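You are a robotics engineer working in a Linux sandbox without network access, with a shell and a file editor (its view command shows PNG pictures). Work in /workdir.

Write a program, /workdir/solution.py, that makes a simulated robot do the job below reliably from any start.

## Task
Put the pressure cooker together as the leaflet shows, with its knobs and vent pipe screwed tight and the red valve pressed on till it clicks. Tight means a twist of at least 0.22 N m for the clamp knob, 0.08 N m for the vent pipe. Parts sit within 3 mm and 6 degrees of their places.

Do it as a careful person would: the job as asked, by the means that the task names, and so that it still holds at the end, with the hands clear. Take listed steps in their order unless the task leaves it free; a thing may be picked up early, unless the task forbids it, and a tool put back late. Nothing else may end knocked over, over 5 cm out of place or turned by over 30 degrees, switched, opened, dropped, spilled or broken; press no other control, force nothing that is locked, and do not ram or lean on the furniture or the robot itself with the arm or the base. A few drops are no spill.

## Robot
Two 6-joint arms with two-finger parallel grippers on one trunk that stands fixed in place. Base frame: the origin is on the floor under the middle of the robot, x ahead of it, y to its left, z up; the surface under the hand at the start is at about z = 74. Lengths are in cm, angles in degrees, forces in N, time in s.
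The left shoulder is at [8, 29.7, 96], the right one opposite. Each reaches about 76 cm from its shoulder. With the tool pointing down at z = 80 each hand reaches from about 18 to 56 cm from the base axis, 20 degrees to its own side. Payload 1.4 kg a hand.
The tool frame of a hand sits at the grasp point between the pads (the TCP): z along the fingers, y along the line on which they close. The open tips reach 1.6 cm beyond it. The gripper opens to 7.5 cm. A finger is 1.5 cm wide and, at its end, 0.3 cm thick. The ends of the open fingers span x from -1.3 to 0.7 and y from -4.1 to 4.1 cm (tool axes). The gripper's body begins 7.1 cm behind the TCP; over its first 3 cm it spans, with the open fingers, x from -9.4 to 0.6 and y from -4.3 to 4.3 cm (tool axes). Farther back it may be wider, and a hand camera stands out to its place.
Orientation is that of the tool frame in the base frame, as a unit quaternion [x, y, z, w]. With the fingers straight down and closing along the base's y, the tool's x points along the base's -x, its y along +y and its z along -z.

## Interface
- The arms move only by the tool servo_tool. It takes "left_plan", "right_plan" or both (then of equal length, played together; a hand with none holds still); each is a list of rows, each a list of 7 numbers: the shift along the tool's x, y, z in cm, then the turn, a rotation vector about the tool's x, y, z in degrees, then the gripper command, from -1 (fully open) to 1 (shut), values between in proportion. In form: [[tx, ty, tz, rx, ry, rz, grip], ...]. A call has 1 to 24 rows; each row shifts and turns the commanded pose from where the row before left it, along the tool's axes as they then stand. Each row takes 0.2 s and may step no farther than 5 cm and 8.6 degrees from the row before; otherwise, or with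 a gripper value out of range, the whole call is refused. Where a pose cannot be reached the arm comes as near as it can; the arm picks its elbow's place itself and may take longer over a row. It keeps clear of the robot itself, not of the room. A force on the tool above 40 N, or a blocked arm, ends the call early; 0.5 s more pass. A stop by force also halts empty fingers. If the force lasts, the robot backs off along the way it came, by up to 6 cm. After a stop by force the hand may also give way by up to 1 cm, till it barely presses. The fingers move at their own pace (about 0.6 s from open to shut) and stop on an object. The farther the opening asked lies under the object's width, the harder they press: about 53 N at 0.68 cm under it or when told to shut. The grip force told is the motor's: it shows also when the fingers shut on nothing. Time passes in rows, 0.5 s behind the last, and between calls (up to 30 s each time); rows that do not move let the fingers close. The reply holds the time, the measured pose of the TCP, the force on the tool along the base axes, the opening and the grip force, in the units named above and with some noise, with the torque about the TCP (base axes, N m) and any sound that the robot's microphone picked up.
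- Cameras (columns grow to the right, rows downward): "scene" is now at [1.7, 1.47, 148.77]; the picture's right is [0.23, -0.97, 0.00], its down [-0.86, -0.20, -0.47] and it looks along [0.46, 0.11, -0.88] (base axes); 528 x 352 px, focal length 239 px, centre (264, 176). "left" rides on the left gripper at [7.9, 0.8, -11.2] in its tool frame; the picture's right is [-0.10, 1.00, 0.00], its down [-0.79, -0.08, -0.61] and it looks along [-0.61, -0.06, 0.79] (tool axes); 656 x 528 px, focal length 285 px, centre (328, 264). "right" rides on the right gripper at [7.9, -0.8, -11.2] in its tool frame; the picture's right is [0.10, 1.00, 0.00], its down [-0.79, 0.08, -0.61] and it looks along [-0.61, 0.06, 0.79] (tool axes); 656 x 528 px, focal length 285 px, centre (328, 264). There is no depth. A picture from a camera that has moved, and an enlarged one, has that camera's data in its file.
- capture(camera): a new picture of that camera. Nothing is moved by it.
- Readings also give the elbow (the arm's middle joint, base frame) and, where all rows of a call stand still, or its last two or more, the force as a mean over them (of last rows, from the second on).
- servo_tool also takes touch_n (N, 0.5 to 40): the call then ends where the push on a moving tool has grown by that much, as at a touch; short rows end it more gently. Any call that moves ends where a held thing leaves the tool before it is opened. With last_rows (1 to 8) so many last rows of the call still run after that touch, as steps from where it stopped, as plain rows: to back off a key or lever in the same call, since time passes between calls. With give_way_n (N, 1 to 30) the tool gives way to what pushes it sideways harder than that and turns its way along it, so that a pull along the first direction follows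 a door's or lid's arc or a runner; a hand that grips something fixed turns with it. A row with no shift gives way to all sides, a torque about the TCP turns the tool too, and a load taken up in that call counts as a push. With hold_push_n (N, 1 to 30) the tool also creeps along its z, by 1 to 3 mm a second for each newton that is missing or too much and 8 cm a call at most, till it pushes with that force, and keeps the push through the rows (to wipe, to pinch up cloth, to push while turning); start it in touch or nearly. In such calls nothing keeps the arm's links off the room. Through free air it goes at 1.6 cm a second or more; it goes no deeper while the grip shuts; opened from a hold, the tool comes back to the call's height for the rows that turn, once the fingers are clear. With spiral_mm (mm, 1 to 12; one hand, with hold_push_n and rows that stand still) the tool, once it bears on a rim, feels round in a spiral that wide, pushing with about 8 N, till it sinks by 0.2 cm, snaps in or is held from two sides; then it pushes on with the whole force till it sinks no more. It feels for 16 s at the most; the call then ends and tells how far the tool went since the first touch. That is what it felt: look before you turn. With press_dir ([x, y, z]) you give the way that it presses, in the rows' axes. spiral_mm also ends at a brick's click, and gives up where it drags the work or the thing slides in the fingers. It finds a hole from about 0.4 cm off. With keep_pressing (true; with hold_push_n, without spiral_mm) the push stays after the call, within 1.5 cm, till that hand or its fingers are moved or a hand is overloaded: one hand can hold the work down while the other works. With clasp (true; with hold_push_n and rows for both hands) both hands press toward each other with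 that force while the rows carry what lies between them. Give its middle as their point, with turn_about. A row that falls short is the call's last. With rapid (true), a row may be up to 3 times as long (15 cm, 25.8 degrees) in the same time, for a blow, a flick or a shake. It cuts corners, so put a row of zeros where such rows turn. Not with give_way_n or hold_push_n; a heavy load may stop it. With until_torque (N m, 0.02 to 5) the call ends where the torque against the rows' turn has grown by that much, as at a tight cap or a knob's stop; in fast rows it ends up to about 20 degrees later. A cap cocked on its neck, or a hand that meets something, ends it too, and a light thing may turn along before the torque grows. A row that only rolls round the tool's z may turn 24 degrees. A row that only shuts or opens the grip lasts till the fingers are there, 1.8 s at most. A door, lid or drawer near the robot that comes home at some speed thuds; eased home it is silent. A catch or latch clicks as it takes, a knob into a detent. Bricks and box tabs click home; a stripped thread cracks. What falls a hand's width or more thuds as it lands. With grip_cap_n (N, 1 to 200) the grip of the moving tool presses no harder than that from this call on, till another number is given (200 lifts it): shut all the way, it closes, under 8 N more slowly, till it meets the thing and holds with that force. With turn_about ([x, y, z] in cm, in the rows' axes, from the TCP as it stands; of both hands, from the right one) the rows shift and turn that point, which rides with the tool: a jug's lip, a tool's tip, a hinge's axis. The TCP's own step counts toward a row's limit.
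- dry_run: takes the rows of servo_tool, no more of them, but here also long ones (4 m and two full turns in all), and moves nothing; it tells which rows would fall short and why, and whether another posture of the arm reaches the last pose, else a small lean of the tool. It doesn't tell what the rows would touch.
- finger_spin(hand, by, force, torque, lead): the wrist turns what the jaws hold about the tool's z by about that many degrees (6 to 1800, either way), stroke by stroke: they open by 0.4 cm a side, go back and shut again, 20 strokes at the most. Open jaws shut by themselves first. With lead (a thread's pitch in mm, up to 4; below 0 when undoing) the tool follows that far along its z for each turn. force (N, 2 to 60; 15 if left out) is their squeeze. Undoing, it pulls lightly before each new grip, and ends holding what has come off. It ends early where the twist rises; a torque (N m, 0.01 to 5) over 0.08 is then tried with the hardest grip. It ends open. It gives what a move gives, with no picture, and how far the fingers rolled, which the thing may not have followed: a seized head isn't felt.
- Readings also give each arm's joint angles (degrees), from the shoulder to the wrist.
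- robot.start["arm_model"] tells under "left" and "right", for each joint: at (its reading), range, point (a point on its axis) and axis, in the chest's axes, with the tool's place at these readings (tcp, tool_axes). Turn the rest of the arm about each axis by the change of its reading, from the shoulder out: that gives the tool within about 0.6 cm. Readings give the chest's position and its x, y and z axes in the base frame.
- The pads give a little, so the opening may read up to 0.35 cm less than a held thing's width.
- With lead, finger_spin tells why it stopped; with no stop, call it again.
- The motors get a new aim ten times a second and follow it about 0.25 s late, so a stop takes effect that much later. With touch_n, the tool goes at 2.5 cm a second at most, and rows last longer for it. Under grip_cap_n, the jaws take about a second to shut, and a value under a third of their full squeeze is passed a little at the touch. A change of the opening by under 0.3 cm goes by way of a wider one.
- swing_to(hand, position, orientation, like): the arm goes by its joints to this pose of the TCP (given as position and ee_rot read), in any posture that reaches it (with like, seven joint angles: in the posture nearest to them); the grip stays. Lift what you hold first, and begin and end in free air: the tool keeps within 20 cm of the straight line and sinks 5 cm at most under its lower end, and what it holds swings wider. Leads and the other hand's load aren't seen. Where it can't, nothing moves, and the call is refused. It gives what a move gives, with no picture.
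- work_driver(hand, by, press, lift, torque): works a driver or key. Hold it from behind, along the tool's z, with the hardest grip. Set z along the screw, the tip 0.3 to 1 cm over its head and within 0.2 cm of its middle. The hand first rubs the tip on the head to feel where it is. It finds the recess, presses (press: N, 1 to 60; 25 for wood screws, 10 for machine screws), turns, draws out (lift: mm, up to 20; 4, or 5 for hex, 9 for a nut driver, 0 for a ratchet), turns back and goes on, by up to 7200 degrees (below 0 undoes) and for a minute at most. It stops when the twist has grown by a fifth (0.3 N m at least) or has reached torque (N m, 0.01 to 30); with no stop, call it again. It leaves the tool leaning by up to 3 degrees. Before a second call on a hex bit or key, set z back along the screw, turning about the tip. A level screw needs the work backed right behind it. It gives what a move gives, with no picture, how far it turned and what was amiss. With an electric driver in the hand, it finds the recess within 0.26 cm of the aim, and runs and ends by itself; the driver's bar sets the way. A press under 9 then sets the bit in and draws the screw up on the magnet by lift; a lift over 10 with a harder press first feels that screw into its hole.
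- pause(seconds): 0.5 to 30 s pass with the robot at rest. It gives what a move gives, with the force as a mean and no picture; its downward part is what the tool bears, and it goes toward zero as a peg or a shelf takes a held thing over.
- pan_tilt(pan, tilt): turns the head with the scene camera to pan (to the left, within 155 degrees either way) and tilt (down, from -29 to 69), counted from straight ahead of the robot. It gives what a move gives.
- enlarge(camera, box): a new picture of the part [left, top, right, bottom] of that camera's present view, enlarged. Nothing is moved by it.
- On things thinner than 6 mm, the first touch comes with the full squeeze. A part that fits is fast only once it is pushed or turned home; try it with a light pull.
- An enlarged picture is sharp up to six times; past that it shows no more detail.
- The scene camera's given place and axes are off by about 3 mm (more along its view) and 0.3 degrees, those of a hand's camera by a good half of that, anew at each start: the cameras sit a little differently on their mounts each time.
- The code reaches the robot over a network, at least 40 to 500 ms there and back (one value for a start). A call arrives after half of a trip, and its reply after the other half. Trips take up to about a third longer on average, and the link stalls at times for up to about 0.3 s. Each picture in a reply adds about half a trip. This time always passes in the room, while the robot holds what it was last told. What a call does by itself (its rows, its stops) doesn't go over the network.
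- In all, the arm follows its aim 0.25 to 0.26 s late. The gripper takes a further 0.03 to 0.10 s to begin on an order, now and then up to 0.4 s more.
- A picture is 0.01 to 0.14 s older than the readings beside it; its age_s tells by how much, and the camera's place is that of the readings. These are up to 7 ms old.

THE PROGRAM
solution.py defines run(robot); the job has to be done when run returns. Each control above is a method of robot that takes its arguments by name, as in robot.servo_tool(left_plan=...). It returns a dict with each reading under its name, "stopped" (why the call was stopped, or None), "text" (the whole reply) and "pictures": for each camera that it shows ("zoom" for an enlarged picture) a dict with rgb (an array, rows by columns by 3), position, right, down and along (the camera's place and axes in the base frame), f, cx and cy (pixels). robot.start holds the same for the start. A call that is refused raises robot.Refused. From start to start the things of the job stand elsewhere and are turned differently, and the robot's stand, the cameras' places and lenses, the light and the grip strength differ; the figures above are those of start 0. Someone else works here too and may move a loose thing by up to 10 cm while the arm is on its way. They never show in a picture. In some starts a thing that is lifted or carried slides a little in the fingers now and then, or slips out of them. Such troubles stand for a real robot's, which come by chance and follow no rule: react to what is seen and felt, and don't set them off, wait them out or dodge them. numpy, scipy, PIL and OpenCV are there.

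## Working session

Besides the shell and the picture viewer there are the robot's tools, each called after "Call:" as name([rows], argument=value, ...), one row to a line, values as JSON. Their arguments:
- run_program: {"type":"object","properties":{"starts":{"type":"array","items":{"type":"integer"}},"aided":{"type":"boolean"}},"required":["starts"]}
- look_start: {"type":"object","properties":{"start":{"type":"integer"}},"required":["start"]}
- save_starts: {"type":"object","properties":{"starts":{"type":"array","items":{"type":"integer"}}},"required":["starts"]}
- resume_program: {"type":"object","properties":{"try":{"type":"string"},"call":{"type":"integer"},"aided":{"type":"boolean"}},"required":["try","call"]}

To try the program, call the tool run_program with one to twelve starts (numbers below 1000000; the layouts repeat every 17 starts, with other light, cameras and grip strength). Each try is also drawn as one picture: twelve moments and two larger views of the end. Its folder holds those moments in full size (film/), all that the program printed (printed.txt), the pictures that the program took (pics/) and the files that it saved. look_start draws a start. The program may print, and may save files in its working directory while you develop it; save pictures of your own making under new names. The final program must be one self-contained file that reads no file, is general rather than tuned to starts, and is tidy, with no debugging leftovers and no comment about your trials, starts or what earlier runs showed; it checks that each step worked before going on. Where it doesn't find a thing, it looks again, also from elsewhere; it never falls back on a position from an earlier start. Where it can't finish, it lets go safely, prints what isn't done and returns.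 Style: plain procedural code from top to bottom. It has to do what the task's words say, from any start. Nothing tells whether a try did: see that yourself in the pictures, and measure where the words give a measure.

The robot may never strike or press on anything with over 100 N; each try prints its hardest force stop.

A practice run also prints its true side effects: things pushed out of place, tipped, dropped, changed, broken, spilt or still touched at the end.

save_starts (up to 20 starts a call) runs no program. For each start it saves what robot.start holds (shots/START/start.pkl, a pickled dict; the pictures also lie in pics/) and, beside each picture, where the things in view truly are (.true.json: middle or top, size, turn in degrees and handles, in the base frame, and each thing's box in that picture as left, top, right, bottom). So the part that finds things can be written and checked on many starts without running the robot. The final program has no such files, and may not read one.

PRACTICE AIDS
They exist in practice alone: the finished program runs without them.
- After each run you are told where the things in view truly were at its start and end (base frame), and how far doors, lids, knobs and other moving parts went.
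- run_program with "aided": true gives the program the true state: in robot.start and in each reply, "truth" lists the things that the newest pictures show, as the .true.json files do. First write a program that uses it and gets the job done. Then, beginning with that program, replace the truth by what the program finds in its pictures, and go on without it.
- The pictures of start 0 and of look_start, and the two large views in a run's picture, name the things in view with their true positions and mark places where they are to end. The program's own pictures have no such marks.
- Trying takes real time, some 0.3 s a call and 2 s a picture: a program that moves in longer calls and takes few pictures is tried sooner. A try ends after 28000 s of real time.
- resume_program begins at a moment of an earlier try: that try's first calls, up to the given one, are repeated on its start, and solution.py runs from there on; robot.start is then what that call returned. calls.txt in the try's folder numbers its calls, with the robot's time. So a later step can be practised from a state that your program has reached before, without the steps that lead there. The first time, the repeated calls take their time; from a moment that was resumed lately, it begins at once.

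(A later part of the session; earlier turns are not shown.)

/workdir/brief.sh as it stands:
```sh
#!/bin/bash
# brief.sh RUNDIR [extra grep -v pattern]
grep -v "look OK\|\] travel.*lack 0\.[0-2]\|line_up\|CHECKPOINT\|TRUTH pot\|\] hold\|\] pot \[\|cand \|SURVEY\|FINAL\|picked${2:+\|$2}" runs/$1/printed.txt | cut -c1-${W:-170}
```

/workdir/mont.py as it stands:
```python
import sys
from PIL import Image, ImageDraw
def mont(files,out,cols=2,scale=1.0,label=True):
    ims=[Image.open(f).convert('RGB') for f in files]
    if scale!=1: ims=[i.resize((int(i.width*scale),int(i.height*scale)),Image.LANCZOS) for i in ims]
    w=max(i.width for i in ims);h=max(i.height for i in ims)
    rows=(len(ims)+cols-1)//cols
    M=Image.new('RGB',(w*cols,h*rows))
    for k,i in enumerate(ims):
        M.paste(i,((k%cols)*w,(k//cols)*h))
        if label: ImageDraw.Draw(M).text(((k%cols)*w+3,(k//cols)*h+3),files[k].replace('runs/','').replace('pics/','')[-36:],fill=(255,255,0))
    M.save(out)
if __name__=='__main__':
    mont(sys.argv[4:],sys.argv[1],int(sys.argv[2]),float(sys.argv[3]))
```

Call:
run_program(starts=[1,7,10,11,12,14], aided=true)

```text
start 1: the program ran to its end; ended at 209 s after 150 calls; force stops 0; side effects: none; picture: runs/029_start1/film.png
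truly, at the start (base frame, cm): pressure cooker pot middle [55.0, -12.6, 81.5], turned -90.0 degrees; steamer basket middle [44.0, -34.6, 79.1], turned -90.0 degrees; sealing ring middle [60.5, -46.6, 76.4], turned -90.0 degrees; pressure cooker lid middle [59.5, 15.9, 77.9], turned -90.0 degrees; pressure weight middle [33.9, 10.5, 75.4], turned -47.0 degrees; clamp knob middle [34.8, 18.0, 75.5], turned 47.0 degrees; clamp knob middle [47.5, 30.7, 75.4], turned -179.0 degrees; vent pipe middle [36.8, 2.4, 77.2], turned -43.0 degrees; safety valve middle [34.0, 26.9, 75.0], turned -29.0 degrees
truly, at the end (base frame, cm): pressure cooker pot middle [45.3, 1.8, 81.5], turned -91.0 degrees; steamer basket middle [44.0, -34.6, 79.1], turned -90.0 degrees; sealing ring middle [60.5, -46.6, 76.4], turned -90.0 degrees; pressure cooker lid middle [59.5, 15.9, 77.9], turned -90.0 degrees; pressure weight middle [33.9, 10.5, 75.4], turned -47.0 degrees; clamp knob middle [49.0, 23.4, 76.5], turned 35.0 degrees; clamp knob middle [40.2, 20.4, 76.5], turned -149.0 degrees; vent pipe middle [41.0, 25.3, 77.2], turned -5.0 degrees; safety valve middle [34.0, 26.9, 75.0], turned -29.0 degrees; serving tray middle [2.1, 67.9, 75.0], turned 0.0 degrees
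.7 ] -105.5 2.6
[122 171s]   TRUTH knob [47.5, 30.7, 75.4] yaw -179.0 tilt 11 | mine [47.84 30.87 75.42] -89.9 10.4
[122 171s] set_aside knob left 0.91 from tilt 10 to [40.22 20.49 75.2 ] tilt 0 yaw 30 tool [-18.92 -20.23 -80.93] [ -6.87 -13.93 -52.19]
[123 177s] travel [47.77 31.46 81.55] via 0 lack 0.0
[126 182s] look OK 3 hand [ 0.37  0.1  -0.12] [-0.38 -0.01  0.11] board:0.72/145 pot:0.84/10(0.14) lid:0.77/175(0.53) knob:0.84/96(0.15) knob:0.82/302 vent:0.83/81(0.12) valve:0.84/44 weight:0.86/30 pot (45.59, 1.79, -1.6)
[129 185s] look OK 2 hand [ 0.03 -0.03 -0.03] [-0.1   0.04 -0.13] board:0.78/133 lid:0.77/146 knob:0.86/111 knob:0.83/305 vent:0.84/94 valve:0.84/43 weight:0.86/19 pot
[132 189s] look OK 2 hand [ 0.02 -0.06 -0.  ] [-0.17 -0.11  0.01] board:0.68/76 lid:0.74/109 knob:0.85/55 knob:0.86/73 vent:0.85/15 valve:0.85/47 pot
[132 189s]   TRUTH knob [49.0, 23.4, 76.5] yaw 35.0 tilt 0 | mine [49.33 23.53 76.59] -105.5 1.2
[132 189s]   TRUTH knob [47.5, 30.7, 75.4] yaw -179.0 tilt 11 | mine [47.83 30.89 75.44] -90.0 11.3
[134 191s] picked knob gap 3.47
[136 191s] look OK 2 hand [ 0.02  0.07 -0.15] [-0.15  0.08  0.08] board:0.79/166 lid:0.75/195 knob:0.84/113 knob:0.84/217 vent:0.83/118 valve:0.84/45 weight:0.85/34 pot
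[136 191s] hold [-0.02  0.35  2.34] lean 14.4
[136 191s] travel [39.99 20.79 80.06] via 85 lack 0.0
[139 195s] look OK 2 hand [-0.09  0.08  0.15] [-0.36  0.03 -0.28] board:0.79/145 lid:0.77/181 knob:0.83/88 knob:0.85/194(0.18) vent:0.70/199 valve:0.78/40 weight:0.81/61 pot
[141 199s] call 4 [40.2  20.75 77.77] F [-0.2  0.   1.6] T [-0.04  0.02 -0.04] gap 3.47 stopped in row 4 (left hand): the force on the tool changed by as much as w 
[145 204s] travel [ 12.    55.   101.01] via 0 lack 0.0
[149 208s] SURVEY board:53.2,-14.5,75.2 pot:45.6,1.8,75.3y-2 basket:44.1,-34.6,75.1 ring:60.5,-46.6,76.0 lid:59.9,16.2,75.4y-0 left knob:49.3,23.5,75.3 right knob:40.4,20.5,75.4 vent pipe:41.3,25.5,75.2/3 valve:34.3,27.1,74.0 weight:34.1,10.5,74.2
[149 208s] === CHECKPOINT 149
FINAL [('pot', [45.3, 1.8, 81.5], -91.0, 0), ('basket', [44.0, -34.6, 79.1], -90.0, 0), ('ring', [60.5, -46.6, 76.4], -90.0, 0), ('lid', [59.5, 15.9, 77.9], -90.0, 0), ('weight', [33.9, 10.5, 75.4], -47.0, 0), ('knob', [49.0, 23.4, 76.5], 35.0, 0), ('knob', [40.2, 20.4, 76.5], -149.0, 0), ('pipe', [41.0, 25.3, 77.2], -5.0, 0), ('valve', [34.0, 26.9, 75.0], -29.0, 0)] real 360 cpu 51 {'servo_tool': (73, 205.3), 'pan_tilt': (1, 1.5), 'capture': (24, 35.3), 'enlarge': (52, 63.9)}

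start 7: the program ran to its end; ended at 229 s after 132 calls; force stops 0; side effects: none; picture: runs/029_start7/film.png
truly, at the start (base frame, cm): pressure cooker pot middle [62.1, -5.5, 81.5], turned -90.0 degrees; steamer basket middle [47.7, -27.5, 79.1], turned -137.0 degrees; sealing ring middle [67.6, -39.5, 76.4], turned -90.0 degrees; pressure cooker lid middle [66.6, 23.0, 77.9], turned -90.0 degrees; pressure weight middle [41.1, -18.2, 75.4], turned -125.0 degrees; clamp knob middle [46.6, 16.8, 76.5], turned -85.0 degrees; clamp knob middle [53.1, 37.7, 75.5], turned -142.0 degrees; vent pipe middle [50.4, 10.3, 77.2], turned -158.0 degrees; safety valve middle [43.6, 34.7, 76.1], turned 90.0 degrees
truly, at the end (base frame, cm): pressure cooker pot middle [52.3, 2.8, 81.5], turned -93.0 degrees; steamer basket middle [47.7, -27.5, 79.1], turned -137.0 degrees; sealing ring middle [67.6, -39.5, 76.4], turned -90.0 degrees; pressure cooker lid middle [66.6, 23.0, 77.9], turned -90.0 degrees; pressure weight middle [41.1, -18.2, 75.4], turned -125.0 degrees; clamp knob middle [47.4, 26.6, 76.5], turned -78.0 degrees; clamp knob middle [48.3, 21.5, 76.5], turned 83.0 degrees; vent pipe middle [49.3, 32.4, 77.2], turned -129.0 degrees; safety valve middle [43.6, 34.7, 76.1], turned 90.0 degrees; serving tray middle [9.2, 75.0, 75.0], turned 0.0 degrees
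ht knob:52.8,37.9,74.2/12 vent pipe:48.8,32.8,75.3 valve:43.3,35.1,75.2 weight:40.8,-17.9,74.0
[105 178s] === CHECKPOINT 105
[105 178s]   TRUTH knob [47.4, 26.6, 76.5] yaw -78.0 tilt 0 | mine [46.96 26.96 76.49] -82.4 0.5
[105 178s]   TRUTH knob [53.1, 37.7, 75.5] yaw -142.0 tilt 12 | mine [52.8  38.11 75.44] -90.1 11.9
[105 178s] set_aside knob left 0.92 from tilt 12 to [47.81 21.91 75.2 ] tilt 0 yaw -135 tool [ 2.12 -2.71 89.89] [ -5.89 -14.22 -44.74]
[106 186s] travel [52.79 38.   81.71] via 0 lack 0.0
[109 190s] look OK 3 hand [ 0.   -0.32  0.01] [-0.14  0.06 -0.28] board:0.88/134 lid:0.83/165 knob:0.80/283(0.14) vent:0.75/105 valve:0.84/67 pot
[112 195s] look OK 2 hand [-0.03 -0.02  0.02] [ 0.16  0.05 -0.08] board:0.88/126 knob:0.80/293 vent:0.75/96 valve:0.86/76 pot
[114 199s] look OK 2 hand [0.03 0.05 0.05] [-0.03  0.15  0.06] board:0.88/69 knob:0.86/76 vent:0.69/94 valve:0.83/84 pot
[114 199s]   TRUTH knob [47.4, 26.6, 76.5] yaw -78.0 tilt 0 | mine [46.96 26.96 76.49] -82.4 0.5
[114 199s]   TRUTH knob [53.1, 37.7, 75.5] yaw -142.0 tilt 12 | mine [52.71 38.19 75.42] -89.9 11.6
[116 202s] picked knob gap 3.45
[118 202s] look OK 2 hand [-0.05  0.06 -0.11] [-0.06 -0.08 -0.04] board:0.88/153 knob:0.79/206(0.18) vent:0.74/76 valve:0.83/76 pot
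[118 202s] hold [-0.02 -0.47  2.45] lean 13.0
[118 202s] travel [47.55 22.17 80.17] via 85 lack 0.0
[121 210s] look OK 2 hand [0.13 0.15 0.06] [0.03 0.28 0.26] board:0.85/91 lid:0.79/250 knob:0.85/210 knob:0.83/192(0.25) vent:0.69/84 weight:0.85/35 pot
[123 215s] call 4 [47.56 22.22 77.65] F [ 0.7 -0.4  2.4] T [ 0.02  0.07 -0.03] gap 3.45 stopped in row 4 (left hand): the force on the tool changed by as much as w 
[127 221s] travel [ 11.99  55.01 101.  ] via 0 lack 0.0
[131 226s] SURVEY board:59.8,-7.1,75.2 pot:52.0,3.1,75.2y-4 basket:47.5,-27.3,75.0 ring:67.3,-39.2,75.9 lid:66.0,23.4,75.3y-0 left knob:47.0,27.0,75.2 right knob:47.9,21.9,75.2 vent pipe:48.9,32.8,75.2 valve:43.2,35.2,75.2 weight:40.8,-17.9,74.0
[131 226s] === CHECKPOINT 131
FINAL [('pot', [52.3, 2.8, 81.5], -93.0, 0), ('basket', [47.7, -27.5, 79.1], -137.0, 0), ('ring', [67.6, -39.5, 76.4], -90.0, 0), ('lid', [66.6, 23.0, 77.9], -90.0, 0), ('weight', [41.1, -18.2, 75.4], -125.0, 0), ('knob', [47.4, 26.6, 76.5], -78.0, 0), ('knob', [48.3, 21.5, 76.5], 83.0, 0), ('pipe', [49.3, 32.4, 77.2], -129.0, 0), ('valve', [43.6, 34.7, 76.1], 90.0, 0)] real 363 cpu 37 {'servo_tool': (66, 207.8), 'pan_tilt': (1, 1.8), 'capture': (22, 39.8), 'enlarge': (43, 73.5)}

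start 10: the program ran to its end; ended at 223 s after 167 calls; force stops 0; side effects: none; picture: runs/029_start10/film.png
truly, at the start (base frame, cm): pressure cooker pot middle [55.0, 1.6, 81.5], turned -90.0 degrees; steamer basket middle [44.0, -20.4, 79.1], turned -90.0 degrees; sealing ring middle [60.5, -32.4, 76.4], turned -90.0 degrees; pressure cooker lid middle [59.5, 30.1, 77.9], turned -90.0 degrees; pressure weight middle [33.3, 33.0, 75.4], turned -92.0 degrees; clamp knob middle [46.6, 45.0, 75.6], turned 74.0 degrees; clamp knob middle [40.8, 21.7, 76.5], turned 73.0 degrees; vent pipe middle [34.4, 23.0, 76.0], turned -50.0 degrees; safety valve middle [33.9, -10.8, 75.0], turned -8.0 degrees; draining board middle [53.0, -0.4, 75.0], turned -90.0 degrees
truly, at the end (base frame, cm): pressure cooker pot middle [45.8, 2.5, 81.5], turned -91.0 degrees; steamer basket middle [44.0, -20.4, 79.1], turned -90.0 degrees; sealing ring middle [60.5, -32.4, 76.4], turned -90.0 degrees; pressure cooker lid middle [59.5, 30.1, 77.9], turned -90.0 degrees; pressure weight middle [40.1, 30.6, 76.6], turned 126.0 degrees; clamp knob middle [40.1, 39.6, 76.5], turned -3.0 degrees; clamp knob middle [40.8, 21.7, 76.5], turned 73.0 degrees; vent pipe middle [34.4, 23.0, 76.0], turned -50.0 degrees; safety valve middle [33.9, -10.8, 75.0], turned -8.0 degrees; serving tray middle [2.1, 82.1, 75.0], turned 0.0 degrees
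0) pot (46.49, 2.51, -0.6)
Trying again: the weight is not where it was.
[135 183s] travel [ 12.    55.   101.02] via 0 lack 0.0
[139 186s] SURVEY board:53.9,-0.4,75.2 pot:46.5,2.5,75.2y-1 basket:44.8,-20.4,75.1 ring:61.2,-32.3,76.3 lid:60.2,30.2,75.2y0 left knob:40.8,39.6,75.2 right knob:41.5,21.8,75.2 vent pipe:35.1,23.1,74.0 valve:34.7,-10.8,74.0 weight:46.0,30.0,75.5/15
[139 186s] === CHECKPOINT 139
[139 186s]   TRUTH weight [45.2, 29.8, 76.6] yaw 21.0 tilt 0 | mine [45.93 29.67 76.88] -23.1 14.8
[139 186s] set_aside weight left 0.92 from tilt 15 to [40.86 30.62 75.2 ] tilt 0 yaw 172 tool [  13.19   10.85 -104.58] [0. 0. 0.]
[140 191s] travel [45.91 29.58 82.8 ] via 0 lack 0.0
[143 196s] look OK 3 hand [-0.   -0.05 -0.02] [-0.04  0.01 -0.06] board:0.88/49 lid:0.79/357(0.10) knob:0.87/80 knob:0.84/31 weight:0.83/376(0.32) pot (46.49, 2.51, -0.6)
[147 200s] look OK 2 hand [-0.05 -0.09  0.09] [ 0.02 -0.13 -0.09] board:0.87/48 lid:0.77/289 knob:0.86/106 knob:0.81/29 weight:0.78/403 pot
[149 203s] look OK 2 hand [ 0.04 -0.04 -0.01] [-0.12  0.07 -0.05] board:0.81/31 lid:0.77/241 knob:0.86/95 knob:0.85/12 weight:0.84/104 pot
[149 203s]   TRUTH weight [45.2, 29.8, 76.6] yaw 21.0 tilt 0 | mine [45.95 29.83 76.59] -22.9 0.6
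[151 206s] picked weight gap 2.72
[153 206s] look OK 2 hand [-0.04  0.03 -0.06] [0.03 0.01 0.15] board:0.87/55 lid:0.77/300 knob:0.87/105 knob:0.80/75 weight:0.77/290(0.15) pot
[153 206s] hold [0.12 0.   2.32] lean 0.3
[153 206s] travel [40.71 30.62 80.02] via 0 lack 0.0
[156 210s] look OK 2 hand [ 0.01 -0.01 -0.02] [ 0.17  0.01 -0.15] board:0.84/118 pot:0.79/78 knob:0.84/79 knob:0.86/69 vent:0.85/73 weight:0.79/305(0.16) pot (46.49, 2.51, -0.6)
[162 219s] travel [ 12.    55.   101.02] via 0 lack 0.0
[166 222s] SURVEY board:53.9,-0.4,75.2 pot:46.5,2.5,75.2y-1 basket:44.8,-20.4,75.1 ring:61.2,-32.3,76.3 lid:60.3,30.1,75.3y0 left knob:40.8,39.6,75.2 right knob:41.5,21.7,75.2 vent pipe:35.1,23.1,74.0 valve:34.7,-10.8,74.0 weight:40.9,30.6,75.1
[166 222s] === CHECKPOINT 166
FINAL [('pot', [45.8, 2.5, 81.5], -91.0, 0), ('basket', [44.0, -20.4, 79.1], -90.0, 0), ('ring', [60.5, -32.4, 76.4], -90.0, 0), ('lid', [59.5, 30.1, 77.9], -90.0, 0), ('weight', [40.1, 30.6, 76.6], 126.0, 0), ('knob', [40.1, 39.6, 76.5], -3.0, 0), ('knob', [40.8, 21.7, 76.5], 73.0, 0), ('pipe', [34.4, 23.0, 76.0], -50.0, 0), ('valve', [33.9, -10.8, 75.0], -8.0, 0)] real 400 cpu 49 {'servo_tool': (81, 230.7), 'pan_tilt': (1, 2.3), 'capture': (28, 43.5), 'enlarge': (57, 73.5)}

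start 11: the program ran to its end; ended at 215 s after 125 calls; force stops 1, the hardest at 40 N; side effects: none; picture: runs/029_start11/film.png
truly, at the start (base frame, cm): pressure cooker pot middle [48.0, 8.6, 81.5], turned -90.0 degrees; steamer basket middle [37.0, -13.4, 79.1], turned -90.0 degrees; sealing ring middle [53.5, -25.4, 76.4], turned -90.0 degrees; pressure cooker lid middle [52.5, 37.1, 77.9], turned -90.0 degrees; pressure weight middle [29.3, 25.7, 76.6], turned -44.0 degrees; clamp knob middle [34.0, 57.7, 75.3], turned 145.0 degrees; clamp knob middle [40.4, 53.7, 75.3], turned -130.0 degrees; vent pipe middle [27.5, 14.4, 76.0], turned -44.0 degrees; safety valve middle [27.7, 45.4, 75.0], turned 166.0 degrees; draining board middle [46.0, 6.6, 75.0], turned -90.0 degrees
truly, at the end (base frame, cm): pressure cooker pot middle [48.0, 8.6, 81.5], turned -90.0 degrees; steamer basket middle [37.0, -13.4, 79.1], turned -90.0 degrees; sealing ring middle [53.5, -25.4, 76.4], turned -90.0 degrees; pressure cooker lid middle [52.5, 37.1, 77.9], turned -90.0 degrees; pressure weight middle [29.3, 25.7, 76.6], turned -44.0 degrees; clamp knob middle [32.8, 37.5, 76.5], turned 155.0 degrees; clamp knob middle [40.4, 53.7, 75.3], turned -130.0 degrees; vent pipe middle [27.5, 14.4, 76.0], turned -44.0 degrees; safety valve middle [27.7, 45.4, 75.0], turned 166.0 degrees
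[ 0.    0.01 -0.  ] [-0.07 -0.09  0.13] board:0.85/123 pot:0.86/103 lid:0.74/187 knob:0.83/48 knob:0.83/226(0.16) valve:0.79/70 weight:0.80/91 pot (48.13, 8.18, 0.1)
[110 191s] hold [-0.4  -0.2   2.26] lean 20.3
[110 191s] travel [32.74 37.01 79.98] via 0 lack 0.0
[111 195s] call 1 [32.8  37.09 80.15] F [-0.7  0.2  0.3] T [0.01 0.   0.  ] gap 3.46  ['stops so far: 1, the hardest at 40 N']
[113 195s] look OK 2 hand [-0.03  0.02 -0.06] [-0.1   0.14 -0.04] board:0.86/121 pot:0.86/102 lid:0.73/179 knob:0.83/48 knob:0.83/225 valve:0.80/70 weight:0.79/93 pot (48.13, 8.18, 0.1)
[114 198s] call 1 [32.57 36.88 78.74] F [0.2 0.4 0.8] T [ 0.01  0.01 -0.02] gap 3.46  ['stops so far: 1, the hardest at 40 N']
[115 200s] call 1 [32.74 36.92 78.61] F [-1.  -0.5 -0.2] T [0.02 0.01 0.02] gap 3.46  ['stops so far: 1, the hardest at 40 N']
[116 202s] call 4 [32.63 36.83 77.46] F [0.3 0.  2.1] T [-0.01  0.   -0.01] gap 3.46 stopped in row 4 (left hand): the force on the tool changed by as much as w ['stops so far: 1, the hardest at 40 N']
[117 203s] call 1 [32.75 36.85 77.51] F [-0.3  0.  -0.1] T [ 0.   -0.03  0.  ] gap 4.85  ['stops so far: 1, the hardest at 40 N']
[118 205s] call 3 [33.1  37.19 81.42] F [ 0.   0.  -1.5] T [ 0.01 -0.05  0.02] gap 4.85  ['stops so far: 1, the hardest at 40 N']
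[119 206s] call 1 [33.11 37.2  81.43] F [-0.4  0.1 -0.7] T [-0.02 -0.02  0.02] gap 4.85  ['stops so far: 1, the hardest at 40 N']
[120 208s] call 3 [33.37 37.76 85.26] F [-1.  -0.1 -0.1] T [-0.02 -0.03  0.02] gap 4.85  ['stops so far: 1, the hardest at 40 N']
[120 208s] travel [ 12.    55.   101.02] via 0 lack 0.0
[121 211s] call 9 [ 12.38  55.74 100.83] F [-0.5 -2.1 -0.5] T [ 0.01 -0.06  0.02] gap 4.85  ['stops so far: 1, the hardest at 40 N']
[124 211s] SURVEY board:46.2,6.1,75.2 pot:48.1,8.2,75.2y0 basket:37.0,-13.8,75.1 ring:53.7,-25.9,75.8 lid:52.9,36.7,75.1y-0 left knob:40.8,53.6,74.0 right knob:33.0,36.9,75.2 vent pipe:27.6,14.0,74.0 valve:27.9,45.0,74.0 weight:29.6,25.2,75.2
[124 211s] === CHECKPOINT 124
FINAL [('pot', [48.0, 8.6, 81.5], -90.0, 0), ('basket', [37.0, -13.4, 79.1], -90.0, 0), ('ring', [53.5, -25.4, 76.4], -90.0, 0), ('lid', [52.5, 37.1, 77.9], -90.0, 0), ('weight', [29.3, 25.7, 76.6], -44.0, 0), ('knob', [32.8, 37.5, 76.5], 155.0, 0), ('knob', [40.4, 53.7, 75.3], -130.0, 0), ('pipe', [27.5, 14.4, 76.0], -44.0, 0), ('valve', [27.7, 45.4, 75.0], 166.0, 0)] real 348 cpu 39 {'servo_tool': (64, 188.9), 'pan_tilt': (1, 2.0), 'capture': (19, 37.5), 'enlarge': (41, 78.6)}

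start 12: the program ran to its end; ended at 276 s after 191 calls; force stops 0; side effects: none; picture: runs/029_start12/film.png
truly, at the start (base frame, cm): pressure cooker pot middle [56.1, 8.4, 81.5], turned -90.0 degrees; steamer basket middle [45.0, -13.6, 79.1], turned -90.0 degrees; sealing ring middle [61.4, -25.7, 76.4], turned -90.0 degrees; pressure cooker lid middle [59.0, 48.3, 77.9], turned -47.0 degrees; pressure weight middle [33.8, 32.4, 75.4], turned -92.0 degrees; clamp knob middle [45.8, 34.4, 76.5], turned -63.0 degrees; clamp knob middle [47.9, 40.1, 76.5], turned -148.0 degrees; vent pipe middle [34.1, 42.2, 75.1], turned 77.0 degrees; safety valve middle [41.7, 18.0, 76.1], turned -90.0 degrees; draining board middle [54.1, 6.4, 75.0], turned -90.0 degrees
truly, at the end (base frame, cm): pressure cooker pot middle [46.2, 9.4, 81.5], turned -90.0 degrees; steamer basket middle [45.0, -13.6, 79.1], turned -90.0 degrees; sealing ring middle [61.4, -25.7, 76.4], turned -90.0 degrees; pressure cooker lid middle [59.0, 48.3, 77.9], turned -47.0 degrees; pressure weight middle [41.3, 29.3, 76.6], turned 103.0 degrees; clamp knob middle [45.8, 34.4, 76.5], turned -63.0 degrees; clamp knob middle [47.9, 40.1, 76.5], turned -148.0 degrees; vent pipe middle [41.1, 40.2, 77.2], turned -94.0 degrees; safety valve middle [42.3, 46.2, 76.1], turned -83.0 degrees

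[150 220s] look OK 2 hand [0.09 0.07 0.09] [ 0.14 -0.46  0.29] board:0.87/75 knob:0.82/152 knob:0.83/63 vent:0.71/61 valve:0.80/43 weight:0.79/260(0.16) pot
[156 229s] travel [ 12.01  55.   101.01] via 0 lack 0.0
[161 236s] SURVEY board:54.1,6.9,75.2 pot:46.2,9.9,75.2y-1 basket:45.0,-13.1,75.1 ring:61.3,-25.3,75.9 lid:59.1,48.7,75.3y43 left knob:46.0,34.9,75.2 right knob:48.2,40.7,75.2 vent pipe:41.1,40.8,75.3 valve:42.4,46.8,75.4 weight:40.9,29.5,75.7/19
[161 236s] === CHECKPOINT 161
[161 236s]   TRUTH weight [40.8, 29.0, 76.6] yaw 163.0 tilt 0 | mine [41.09 29.95 77.03] -217.7 19.1
[161 236s] set_aside weight left 0.95 from tilt 19 to [41.15 29.87 75.2 ] tilt 0 yaw 172 tool [-7.34 12.81 59.88] [ 0. -5.  0.]
[162 241s] travel [41.13 30.02 82.95] via 0 lack 0.0
[165 244s] look OK 3 hand [0.16 0.01 0.02] [ 0.01 -0.41 -0.28] board:0.87/88 pot:0.85/92 knob:0.83/110 weight:0.73/332(0.64) pot (46.21, 9.94, -0.6)
[170 250s] look OK 2 hand [-0.06  0.02 -0.01] [-0.09  0.08  0.12] board:0.86/98 knob:0.85/117 knob:0.86/16 weight:0.78/358(0.38) pot
[173 254s] look OK 2 hand [-0.01 -0.01 -0.  ] [-0.    0.13  0.07] board:0.88/55 knob:0.86/24 weight:0.84/98 pot
[173 254s]   TRUTH weight [40.8, 29.0, 76.6] yaw 163.0 tilt 0 | mine [40.86 29.48 76.62] -217.1 0.8
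[175 257s] picked weight gap 2.69
[177 257s] look OK 2 hand [-0.01  0.08 -0.  ] [-0.01 -0.05  0.08] board:0.87/104 knob:0.83/117 weight:0.81/244(0.16) pot
[177 257s] hold [0.36 0.03 2.3 ] lean 4.1
[177 257s] travel [40.92 29.87 80.02] via 0 lack 0.0
[180 260s] look OK 2 hand [-0.06  0.09  0.  ] [0.06 0.23 0.23] board:0.86/99 lid:0.73/121 knob:0.86/77 knob:0.82/63 vent:0.80/69 valve:0.75/58 weight:0.81/279(0.10) pot
[186 270s] travel [ 12.01  55.   101.01] via 0 lack 0.0
[190 273s] SURVEY board:54.1,6.9,75.2 pot:46.2,9.9,75.2y-1 basket:45.0,-13.1,75.1 ring:61.3,-25.3,75.9 lid:59.1,48.7,75.3y43 left knob:45.9,34.9,75.2 right knob:48.2,40.7,75.2 vent pipe:41.1,40.8,75.3 valve:42.4,46.8,75.4 weight:41.4,29.8,75.1
[190 273s] === CHECKPOINT 190
FINAL [('pot', [46.2, 9.4, 81.5], -90.0, 0), ('basket', [45.0, -13.6, 79.1], -90.0, 0), ('ring', [61.4, -25.7, 76.4], -90.0, 0), ('lid', [59.0, 48.3, 77.9], -47.0, 0), ('weight', [41.3, 29.3, 76.6], 103.0, 0), ('knob', [45.8, 34.4, 76.5], -63.0, 0), ('knob', [47.9, 40.1, 76.5], -148.0, 0), ('pipe', [41.1, 40.2, 77.2], -94.0, 0), ('valve', [42.3, 46.2, 76.1], -83.0, 0)] real 474 cpu 57 {'servo_tool': (98, 279.7), 'pan_tilt': (1, 1.6), 'capture': (32, 52.9), 'enlarge': (60, 82.4)}

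start 14: the program ran to its end; ended at 129 s after 99 calls; force stops 0; side effects: none; picture: runs/029_start14/film.png
truly, at the start (base frame, cm): pressure cooker pot middle [62.1, 1.6, 81.5], turned -90.0 degrees; steamer basket middle [47.4, -22.8, 79.1], turned 42.0 degrees; sealing ring middle [67.6, -32.4, 76.4], turned -90.0 degrees; pressure cooker lid middle [66.6, 30.1, 77.9], turned -90.0 degrees; pressure weight middle [43.4, 23.1, 76.6], turned -53.0 degrees; clamp knob middle [43.1, 38.5, 76.5], turned 64.0 degrees; clamp knob middle [49.0, 18.7, 76.5], turned 77.0 degrees; vent pipe middle [52.4, 45.6, 76.0], turned -58.0 degrees; safety valve middle [45.2, 13.6, 76.1], turned 0.0 degrees; draining board middle [60.1, -0.4, 75.0], turned -90.0 degrees
truly, at the end (base frame, cm): pressure cooker pot middle [52.7, 4.4, 81.5], turned -90.0 degrees; steamer basket middle [47.4, -22.8, 79.1], turned 42.0 degrees; sealing ring middle [67.6, -32.4, 76.4], turned -90.0 degrees; pressure cooker lid middle [66.6, 30.1, 77.9], turned -90.0 degrees; pressure weight middle [43.4, 23.1, 76.6], turned -53.0 degrees; clamp knob middle [43.1, 38.5, 76.5], turned 64.0 degrees; clamp knob middle [48.2, 30.5, 76.5], turned 91.0 degrees; vent pipe middle [52.4, 45.6, 76.0], turned -58.0 degrees; safety valve middle [51.1, 38.5, 76.1], turned 30.0 degrees; serving tray middle [9.2, 82.1, 75.0], turned 0.0 degrees
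5] board:0.86/88 basket:0.88/52 lid:0.83/87 valve:0.83/57(0.13) weight:0.78/146 pot
[62 83s]   TRUTH valve [45.2, 13.6, 76.1] yaw 0.0 tilt 0 | mine [45.21 14.01 76.16] -89.9 1.1
[64 86s] picked valve gap 1.69
[66 86s] look OK 2 hand [ 0.01  0.05 -0.13] [ 0.14 -0.07  0.06] board:0.86/101 basket:0.83/67 lid:0.82/142 valve:0.83/166(0.31) weight:0.78/137 pot
[66 86s] hold [-0.44  0.19  2.24] lean 11.2
[66 86s] travel [50.86 38.83 79.97] via 82 lack 0.0
[69 88s] look OK 2 hand [ 0.09 -0.14  0.05] [-0.39 -0.11  0.12] board:0.86/118 lid:0.78/157 knob:0.86/59 vent:0.86/52 valve:0.83/187(0.18) pot
[75 96s] travel [ 12.    55.   101.01] via 0 lack 0.0
[79 100s] SURVEY board:60.2,-0.1,75.2 pot:62.2,1.8,75.2y-1 basket:47.6,-22.6,75.0 ring:67.6,-32.1,76.1 lid:66.7,30.3,75.3y-0 left knob:43.2,38.8,75.2 right knob:48.3,30.9,75.1 vent pipe:52.5,46.0,74.0 valve:51.2,38.9,75.1 weight:43.5,23.4,75.1
[79 100s] === CHECKPOINT 79
[79 100s] pot [62.2   1.75 75.2 ] goal [51.8   4.87 75.2 ]
[80 102s] travel [58.37  2.9  88.38] via 91 lack 0.0
[83 109s] look OK 2 hand [ 0.1   0.09 -0.29] [ 0.17  0.24 -0.3 ] board:0.78/34 pot:0.83/422(0.15) basket:0.84/64 ring:0.83/160 pot (62.18, 1.9, -0.4)
[83 109s] travel [58.35  3.05 86.38] via 0 lack 0.0
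[85 110s] look OK 2 hand [ 0.02  0.05 -0.11] [ 0.06  0.04 -0.18] board:0.70/26 pot:0.83/415 basket:0.82/58 ring:0.84/141 pot (62.24, 1.94, -0.6)
[92 120s] look OK 3 hand [-0.1  -0.02 -0.05] [ 0.28  0.02 -0.01] board:0.80/215 pot:0.81/636(0.61) basket:0.85/139 ring:0.77/100 lid:0.65/84 pot (52.7, 4.7, -0.4)
[92 120s]   TRUTH pot [52.7, 4.4, 81.5] yaw -90.0 tilt 0 | mine [52.7  4.7 81.5] -90.4 0.0
[94 123s] travel [ 12.    55.   101.01] via 0 lack 0.0
[98 128s] SURVEY board:60.2,-0.1,75.2 pot:52.7,4.7,75.2y-0 basket:47.6,-22.6,75.0 ring:67.6,-32.1,76.1 lid:66.7,30.3,75.3y-0 left knob:43.2,38.8,75.2 right knob:48.3,30.9,75.1 vent pipe:52.5,46.0,74.0 valve:51.2,38.9,75.1 weight:43.5,23.4,75.1
[98 128s] === CHECKPOINT 98
[98 128s] pot [52.7   4.7  75.23] goal [52.7   4.7  75.23]
FINAL [('pot', [52.7, 4.4, 81.5], -90.0, 0), ('basket', [47.4, -22.8, 79.1], 42.0, 0), ('ring', [67.6, -32.4, 76.4], -90.0, 0), ('lid', [66.6, 30.1, 77.9], -90.0, 0), ('weight', [43.4, 23.1, 76.6], -53.0, 0), ('knob', [43.1, 38.5, 76.5], 64.0, 0), ('knob', [48.2, 30.5, 76.5], 91.0, 0), ('pipe', [52.4, 45.6, 76.0], -58.0, 0), ('valve', [51.1, 38.5, 76.1], 30.0, 0)] real 215 cpu 30 {'servo_tool': (48, 122.7), 'pan_tilt': (1, 1.6), 'capture': (17, 23.7), 'enlarge': (33, 35.5)}
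```

```bash
cd /workdir; W=230 ./brief.sh 029_start11 "stops so far: 1, the hardest at 40 N'\]$" | head -60; grep -n "stopped\|40 N" runs/029_start11/printed.txt | head -5 | cut -c1-260
```

```text
[29 49s]   TRUTH knob [40.4, 53.7, 75.3] yaw -130.0 tilt 0 | mine [40.65 53.26 75.28] -90.0 0.5
[29 49s]   TRUTH knob [34.0, 57.7, 75.3] yaw 145.0 tilt 180 | mine [34.23 57.16 75.28] -90.0 179.4
[29 49s] set_aside knob left -1.19 from tilt 179 to [32.17 35.81 77.  ] tilt 95 yaw -40 tool [-41.35  23.32 114.23] [ 20.59 -41.74  49.7 ]
[45 85s]   TRUTH knob [40.4, 53.7, 75.3] yaw -130.0 tilt 0 | mine [40.79 53.58 75.23] -90.0 1.9
[45 85s]   TRUTH knob [34.0, 57.7, 75.3] yaw 145.0 tilt 180 | mine [34.44 57.59 75.34] -90.0 179.1
[64 112s]   TRUTH knob [40.4, 53.7, 75.3] yaw -130.0 tilt 0 | mine [40.79 53.58 75.23] -90.0 1.9
[64 112s]   TRUTH knob [32.0, 38.9, 77.0] yaw 143.0 tilt 90 | mine [32.18 38.49 76.93] -126.8 89.8
[64 112s] set_aside knob left 0.86 from tilt 90 to [33.   36.89 75.23] tilt 10 yaw -15 tool [-18.38  31.11  50.71] [ 20.59 -41.74  49.7 ]
[77 138s]   TRUTH knob [40.4, 53.7, 75.3] yaw -130.0 tilt 0 | mine [40.79 53.58 75.23] -90.0 1.9
[77 138s]   TRUTH knob [32.0, 38.9, 77.0] yaw 143.0 tilt 90 | mine [32.25 38.61 77.13] -127.8 90.8
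[94 164s]   TRUTH knob [40.4, 53.7, 75.3] yaw -130.0 tilt 0 | mine [40.79 53.58 75.23] -90.0 1.9
[94 164s]   TRUTH knob [32.8, 37.3, 76.5] yaw 156.0 tilt 0 | mine [33.04 36.86 76.8 ] -105.1 7.4
[94 164s] set_aside knob left 0.97 from tilt 7 to [33.18 37.12 75.2 ] tilt 0 yaw -15 tool [ -2.7 -14.7  15.8] [  2.62 -19.89  14.85]
[106 187s]   TRUTH knob [40.4, 53.7, 75.3] yaw -130.0 tilt 0 | mine [40.79 53.58 75.23] -90.0 1.9
[106 187s]   TRUTH knob [32.8, 37.3, 76.5] yaw 156.0 tilt 0 | mine [33.12 36.85 76.44] -105.0 1.1
30:[46 86s] call 1 [34.2  57.74 76.72] F [ 1.5  3.7 11.9] T [ 1.08  0.62 -0.18] gap 4.39 stopped in row 1 (left hand): the force on the tool passed its limit at 40  ['stops so far: 1, the hardest at 40 N']
31:[47 88s] call 2 [34.27 57.95 78.65] F [ 0.7  0.  -0.9] T [-0.04 -0.02 -0.01] gap 3.46  ['stops so far: 1, the hardest at 40 N']
36:[50 96s] call 20 [33.12 36.6  81.7 ] F [ 0.4 -0.3  0.3] T [-0.01  0.01 -0.01] gap 3.46  ['stops so far: 1, the hardest at 40 N']
38:[53 100s] call 3 [32.68 36.27 78.69] F [0.  0.8 0.9] T [ 0.02  0.02 -0.02] gap 3.46  ['stops so far: 1, the hardest at 40 N']
39:[54 101s] call 1 [32.75 36.5  78.64] F [ 0.4 -0.1 -0.2] T [0.01 0.01 0.01] gap 3.46  ['stops so far: 1, the hardest at 40 N']
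```

```bash
cd /workdir && W=230 ./brief.sh 029_start10 | head -50; W=230 ./brief.sh 029_start12 | head -50
```

```text
[46 69s]   TRUTH knob [46.6, 45.0, 75.6] yaw 74.0 tilt 50 | mine [47.23 45.04 75.65] -86.2 50.0
[46 69s]   TRUTH knob [40.8, 21.7, 76.5] yaw 73.0 tilt 0 | mine [41.5  21.77 76.48] -90.0 0.2
[46 69s] set_aside knob left 0.93 from tilt 50 to [40.58 39.55 75.23] tilt 10 yaw -82 tool [-11.04  13.14  98.31] [  3.27 -24.86  14.76]
[56 85s]   TRUTH knob [46.6, 45.0, 75.6] yaw 74.0 tilt 50 | mine [47.33 45.07 75.73] -86.5 50.1
[56 85s]   TRUTH knob [40.8, 21.7, 76.5] yaw 73.0 tilt 0 | mine [41.5  21.77 76.48] -90.0 0.2
[65 96s] call 4 [40.34 39.53 77.8 ] F [0.2 0.  2. ] T [ 0.   -0.02  0.02] gap 3.42 stopped in row 4 (left hand): the force on the tool changed by as much as w 
[73 103s]   TRUTH knob [39.8, 39.5, 76.5] yaw -4.0 tilt 0 | mine [40.72 39.62 76.81] -172.8 9.5
[73 103s]   TRUTH knob [40.8, 21.7, 76.5] yaw 73.0 tilt 0 | mine [41.5  21.77 76.48] -90.0 0.2
[73 103s] set_aside knob left 0.98 from tilt 10 to [40.86 39.62 75.2 ] tilt 0 yaw -83 tool [  1.53 -10.41  14.51] [  2.62 -19.89  14.85]
[82 115s]   TRUTH knob [39.8, 39.5, 76.5] yaw -4.0 tilt 0 | mine [40.62 39.53 76.44] -172.9 1.0
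[82 115s]   TRUTH knob [40.8, 21.7, 76.5] yaw 73.0 tilt 0 | mine [41.5  21.77 76.48] -90.0 0.2
[91 123s] call 4 [40.46 39.5  77.7 ] F [-0.3 -0.1  3.2] T [-0.01  0.03  0.01] gap 3.42 stopped in row 4 (left hand): the force on the tool changed by as much as w 
[102 130s]   TRUTH weight [33.3, 33.0, 75.4] yaw -92.0 tilt 89 | mine [33.98 33.07 75.28] -169.4 87.5
[102 130s] set_aside weight left 0.6 from tilt 87 to [45.95 29.99 75.25] tilt 15 yaw 67 tool [  1.47 -32.52  -4.18] [-26.11  34.03  71.75]
[112 148s]   TRUTH weight [33.3, 33.0, 75.4] yaw -92.0 tilt 89 | mine [33.88 33.06 75.38] -185.2 90.4
[129 169s]   TRUTH weight [45.2, 29.8, 76.6] yaw 21.0 tilt 0 | mine [45.93 29.67 76.88] -23.1 14.8
[129 169s] set_aside weight left 0.93 from tilt 15 to [40.86 30.62 75.2 ] tilt 0 yaw -7 tool [ 10.09 -12.26  74.33] [0. 0. 0.]
[133 177s] look FAIL 12 hand [-0.05  0.03  0.04] [-0.06  0.04 -0.21] board:0.85/77 lid:0.74/393 knob:0.88/56 knob:0.83/24 weight:0.50/373(0.70) pot (46.49, 2.51, -0.6)
Trying again: the weight is not where it was.
[139 186s]   TRUTH weight [45.2, 29.8, 76.6] yaw 21.0 tilt 0 | mine [45.93 29.67 76.88] -23.1 14.8
[139 186s] set_aside weight left 0.92 from tilt 15 to [40.86 30.62 75.2 ] tilt 0 yaw 172 tool [  13.19   10.85 -104.58] [0. 0. 0.]
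[149 203s]   TRUTH weight [45.2, 29.8, 76.6] yaw 21.0 tilt 0 | mine [45.95 29.83 76.59] -22.9 0.6
[25 42s] set_aside valve left 0.95 from tilt 1 to [42.15 46.87 75.2 ] tilt 0 yaw 7 tool [  0.68 -11.28  15.09] [ 1.96 -9.87 22.44]
[35 59s]   TRUTH valve [41.7, 18.0, 76.1] yaw -90.0 tilt 0 | mine [41.62 18.41 76.35] -89.9 0.8
[72 108s]   TRUTH vent [34.1, 42.2, 75.1] yaw 77.0 tilt 90 | mine [34.24 42.76 75.14] -193.2 90.0
[72 108s] set_aside vent left 0.77 from tilt 90 to [41.03 40.99 75.21] tilt 10 yaw 127 tool [ -1.93 -40.16 -13.42] [-46.68  19.34 128.25]
[82 128s]   TRUTH vent [34.1, 42.2, 75.1] yaw 77.0 tilt 90 | mine [34.01 42.82 75.18] -201.7 91.6
[100 152s]   TRUTH vent [41.1, 40.2, 77.2] yaw -93.0 tilt 0 | mine [41.36 40.65 77.35] 37.6 8.8
[100 152s] set_aside vent left 0.95 from tilt 9 to [41.15 40.87 75.2 ] tilt 0 yaw 128 tool [ 7.51 -3.68 14.66] [ 1.31 -9.94 14.96]
[110 169s]   TRUTH vent [41.1, 40.2, 77.2] yaw -93.0 tilt 0 | mine [41.13 40.78 77.27] 38.1 0.3
[119 178s] call 4 [40.79 40.8  77.23] F [1.6 0.3 3.7] T [0.   0.06 0.04] gap 2.2 stopped in row 4 (left hand): the force on the tool changed by as much as w 
[130 186s]   TRUTH weight [33.8, 32.4, 75.4] yaw -92.0 tilt 90 | mine [33.92 32.98 75.28] -180.8 89.7
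[130 186s] set_aside weight left 0.6 from tilt 90 to [40.9  29.44 75.29] tilt 20 yaw -128 tool [  1.62 -29.73  -3.17] [  41.59   24.01 -114.27]
[143 211s]   TRUTH weight [33.8, 32.4, 75.4] yaw -92.0 tilt 90 | mine [33.7  32.92 75.39] -186.3 90.7
[147 213s] travel [40.91 29.47 80.47] via 104 lack 0.45
[161 236s]   TRUTH weight [40.8, 29.0, 76.6] yaw 163.0 tilt 0 | mine [41.09 29.95 77.03] -217.7 19.1
[161 236s] set_aside weight left 0.95 from tilt 19 to [41.15 29.87 75.2 ] tilt 0 yaw 172 tool [-7.34 12.81 59.88] [ 0. -5.  0.]
[173 254s]   TRUTH weight [40.8, 29.0, 76.6] yaw 163.0 tilt 0 | mine [40.86 29.48 76.62] -217.1 0.8
```

```bash
cd /workdir && sed -n 14,40p runs/029_start11/printed.txt | cut -c1-260; ls runs/029_start11/looks | head -30; sed -n 40,50p runs/029_start11/calls.txt | cut -c1-250
```

```text
[22 44s] look OK 2 hand [-0.05 -0.54  0.13] [-0.29 -1.07  2.89] board:0.82/135 pot:0.81/194 basket:0.82/152 ring:0.80/217 lid:0.74/64 knob:0.86/22 vent:0.85/23 pot (48.13, 8.18, 0.1)
[22 44s] travel [ 12.   -55.   101.02] via 0 lack 0.0
[26 49s] SURVEY board:46.2,6.1,75.2 pot:48.1,8.2,75.2y0 basket:37.0,-13.8,75.1 ring:53.7,-25.9,75.8 lid:52.8,36.8,75.0y-0 left knob:40.6,53.2,74.0 right knob:34.2,57.1,76.5/179 vent pipe:27.6,14.0,74.0 valve:27.9,44.9,74.0 weight:29.5,25.2,75.2
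[26 49s] === CHECKPOINT 26
[26 49s] pot [48.13  8.18 75.19] goal [48.13  8.18 75.19]
[29 49s] SURVEY board:46.2,6.1,75.2 pot:48.1,8.2,75.2y0 basket:37.0,-13.8,75.1 ring:53.7,-25.9,75.8 lid:52.8,36.8,75.0y-0 left knob:40.6,53.2,74.0 right knob:34.2,57.1,76.5/179 vent pipe:27.6,14.0,74.0 valve:27.9,44.9,74.0 weight:29.5,25.2,75.2
[29 49s] === CHECKPOINT 29
[29 49s]   TRUTH knob [40.4, 53.7, 75.3] yaw -130.0 tilt 0 | mine [40.65 53.26 75.28] -90.0 0.5
[29 49s]   TRUTH knob [34.0, 57.7, 75.3] yaw 145.0 tilt 180 | mine [34.23 57.16 75.28] -90.0 179.4
[29 49s] set_aside knob left -1.19 from tilt 179 to [32.17 35.81 77.  ] tilt 95 yaw -40 tool [-41.35  23.32 114.23] [ 20.59 -41.74  49.7 ]
[30 63s] travel [33.99 57.55 80.68] via 0 lack 0.0
[33 66s] look OK 12 hand [0.28 0.12 0.15] [ 0.1  -0.61  0.24] board:0.86/82 knob:0.85/124(0.38) knob:0.84/335(0.41) valve:0.83/55(0.27) pot
[36 71s] look OK 2 hand [-0.06  0.06 -0.01] [0.18 0.28 0.03] board:0.86/66 knob:0.86/97 knob:0.84/316 valve:0.80/64 pot
[41 79s] look OK 2 hand [0.01 0.04 0.29] [-0.06  0.2   0.11] board:0.84/56 knob:0.85/78 knob:0.87/89 valve:0.79/71 pot
[45 85s]   TRUTH knob [40.4, 53.7, 75.3] yaw -130.0 tilt 0 | mine [40.79 53.58 75.23] -90.0 1.9
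[45 85s]   TRUTH knob [34.0, 57.7, 75.3] yaw 145.0 tilt 180 | mine [34.44 57.59 75.34] -90.0 179.1
[46 86s] call 1 [34.2  57.74 76.72] F [ 1.5  3.7 11.9] T [ 1.08  0.62 -0.18] gap 4.39 stopped in row 1 (left hand): the force on the tool passed its limit at 40  ['stops so far: 1, the hardest at 40 N']
[47 88s] call 2 [34.27 57.95 78.65] F [ 0.7  0.  -0.9] T [-0.04 -0.02 -0.01] gap 3.46  ['stops so far: 1, the hardest at 40 N']
[47 88s] picked knob gap 3.46
[49 88s] look OK 2 hand [-0.   -0.02 -0.31] [ 0.35  0.16 -0.04] board:0.84/86 knob:0.86/155 knob:0.85/269(0.92) valve:0.76/60 pot
[49 88s] hold [-0.12 -0.21  0.13] lean 139.5
[49 88s] travel [32.72 36.53 79.86] via 85 lack 0.0
[50 96s] call 20 [33.12 36.6  81.7 ] F [ 0.4 -0.3  0.3] T [-0.01  0.01 -0.01] gap 3.46  ['stops so far: 1, the hardest at 40 N']
[52 96s] look OK 3 hand [-0.3  -0.13  0.1 ] [-0.35  1.16  0.03] board:0.66/150 lid:0.75/378 knob:0.74/88 knob:0.82/326(0.24) valve:0.82/46 pot
[53 100s] call 3 [32.68 36.27 78.69] F [0.  0.8 0.9] T [ 0.02  0.02 -0.02] gap 3.46  ['stops so far: 1, the hardest at 40 N']
[54 101s] call 1 [32.75 36.5  78.64] F [ 0.4 -0.1 -0.2] T [0.01 0.01 0.01] gap 3.46  ['stops so far: 1, the hardest at 40 N']
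[55 103s] call 4 [32.92 36.51 77.39] F [-0.8  0.1  2.8] T [ 0.03  0.   -0.03] gap 3.46  ['stops so far: 1, the hardest at 40 N']
0017_cands.jpg
0017_survey.jpg
0019_left.jpg
0022_right.jpg
0026_survey.jpg
0029_survey.jpg
0033_left.jpg
0036_left.jpg
0041_left.jpg
0049_left.jpg
0052_left.jpg
0064_cands.jpg
0064_survey.jpg
0068_left.jpg
0072_left.jpg
0077_left.jpg
0081_left.jpg
0084_left.jpg
0094_survey.jpg
0098_left.jpg
0103_left.jpg
0106_left.jpg
0110_left.jpg
0113_left.jpg
0124_survey.jpg
40 78.9 s servo_tool
41 79.5 s capture
42 81.2 s servo_tool
43 82.4 s servo_tool
44 83.8 s servo_tool
45 85.0 s servo_tool
46 86.3 s servo_tool
47 88.3 s servo_tool
48 88.9 s capture
49 89.7 s enlarge
50 95.5 s servo_tool
```

```bash
cd /workdir && python3 mont.py /tmp/m.png 2 0.7 runs/029_start11/looks/0036_left.jpg runs/029_start11/looks/0041_left.jpg runs/029_start11/looks/0049_left.jpg; ls runs/029_start11/pics | sed -n 15,40p
```

```text
009_zoom.json
009_zoom.png
010_zoom.json
010_zoom.png
012_zoom.json
012_zoom.png
013_zoom.json
013_zoom.png
014_zoom.json
014_zoom.png
015_zoom.json
015_zoom.png
017_zoom.json
017_zoom.png
018_zoom.json
018_zoom.png
019_zoom.json
019_zoom.png
020_zoom.json
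020_zoom.png
024_left.json
024_left.png
028_right.json
028_right.png
031_zoom.json
031_zoom.png
```

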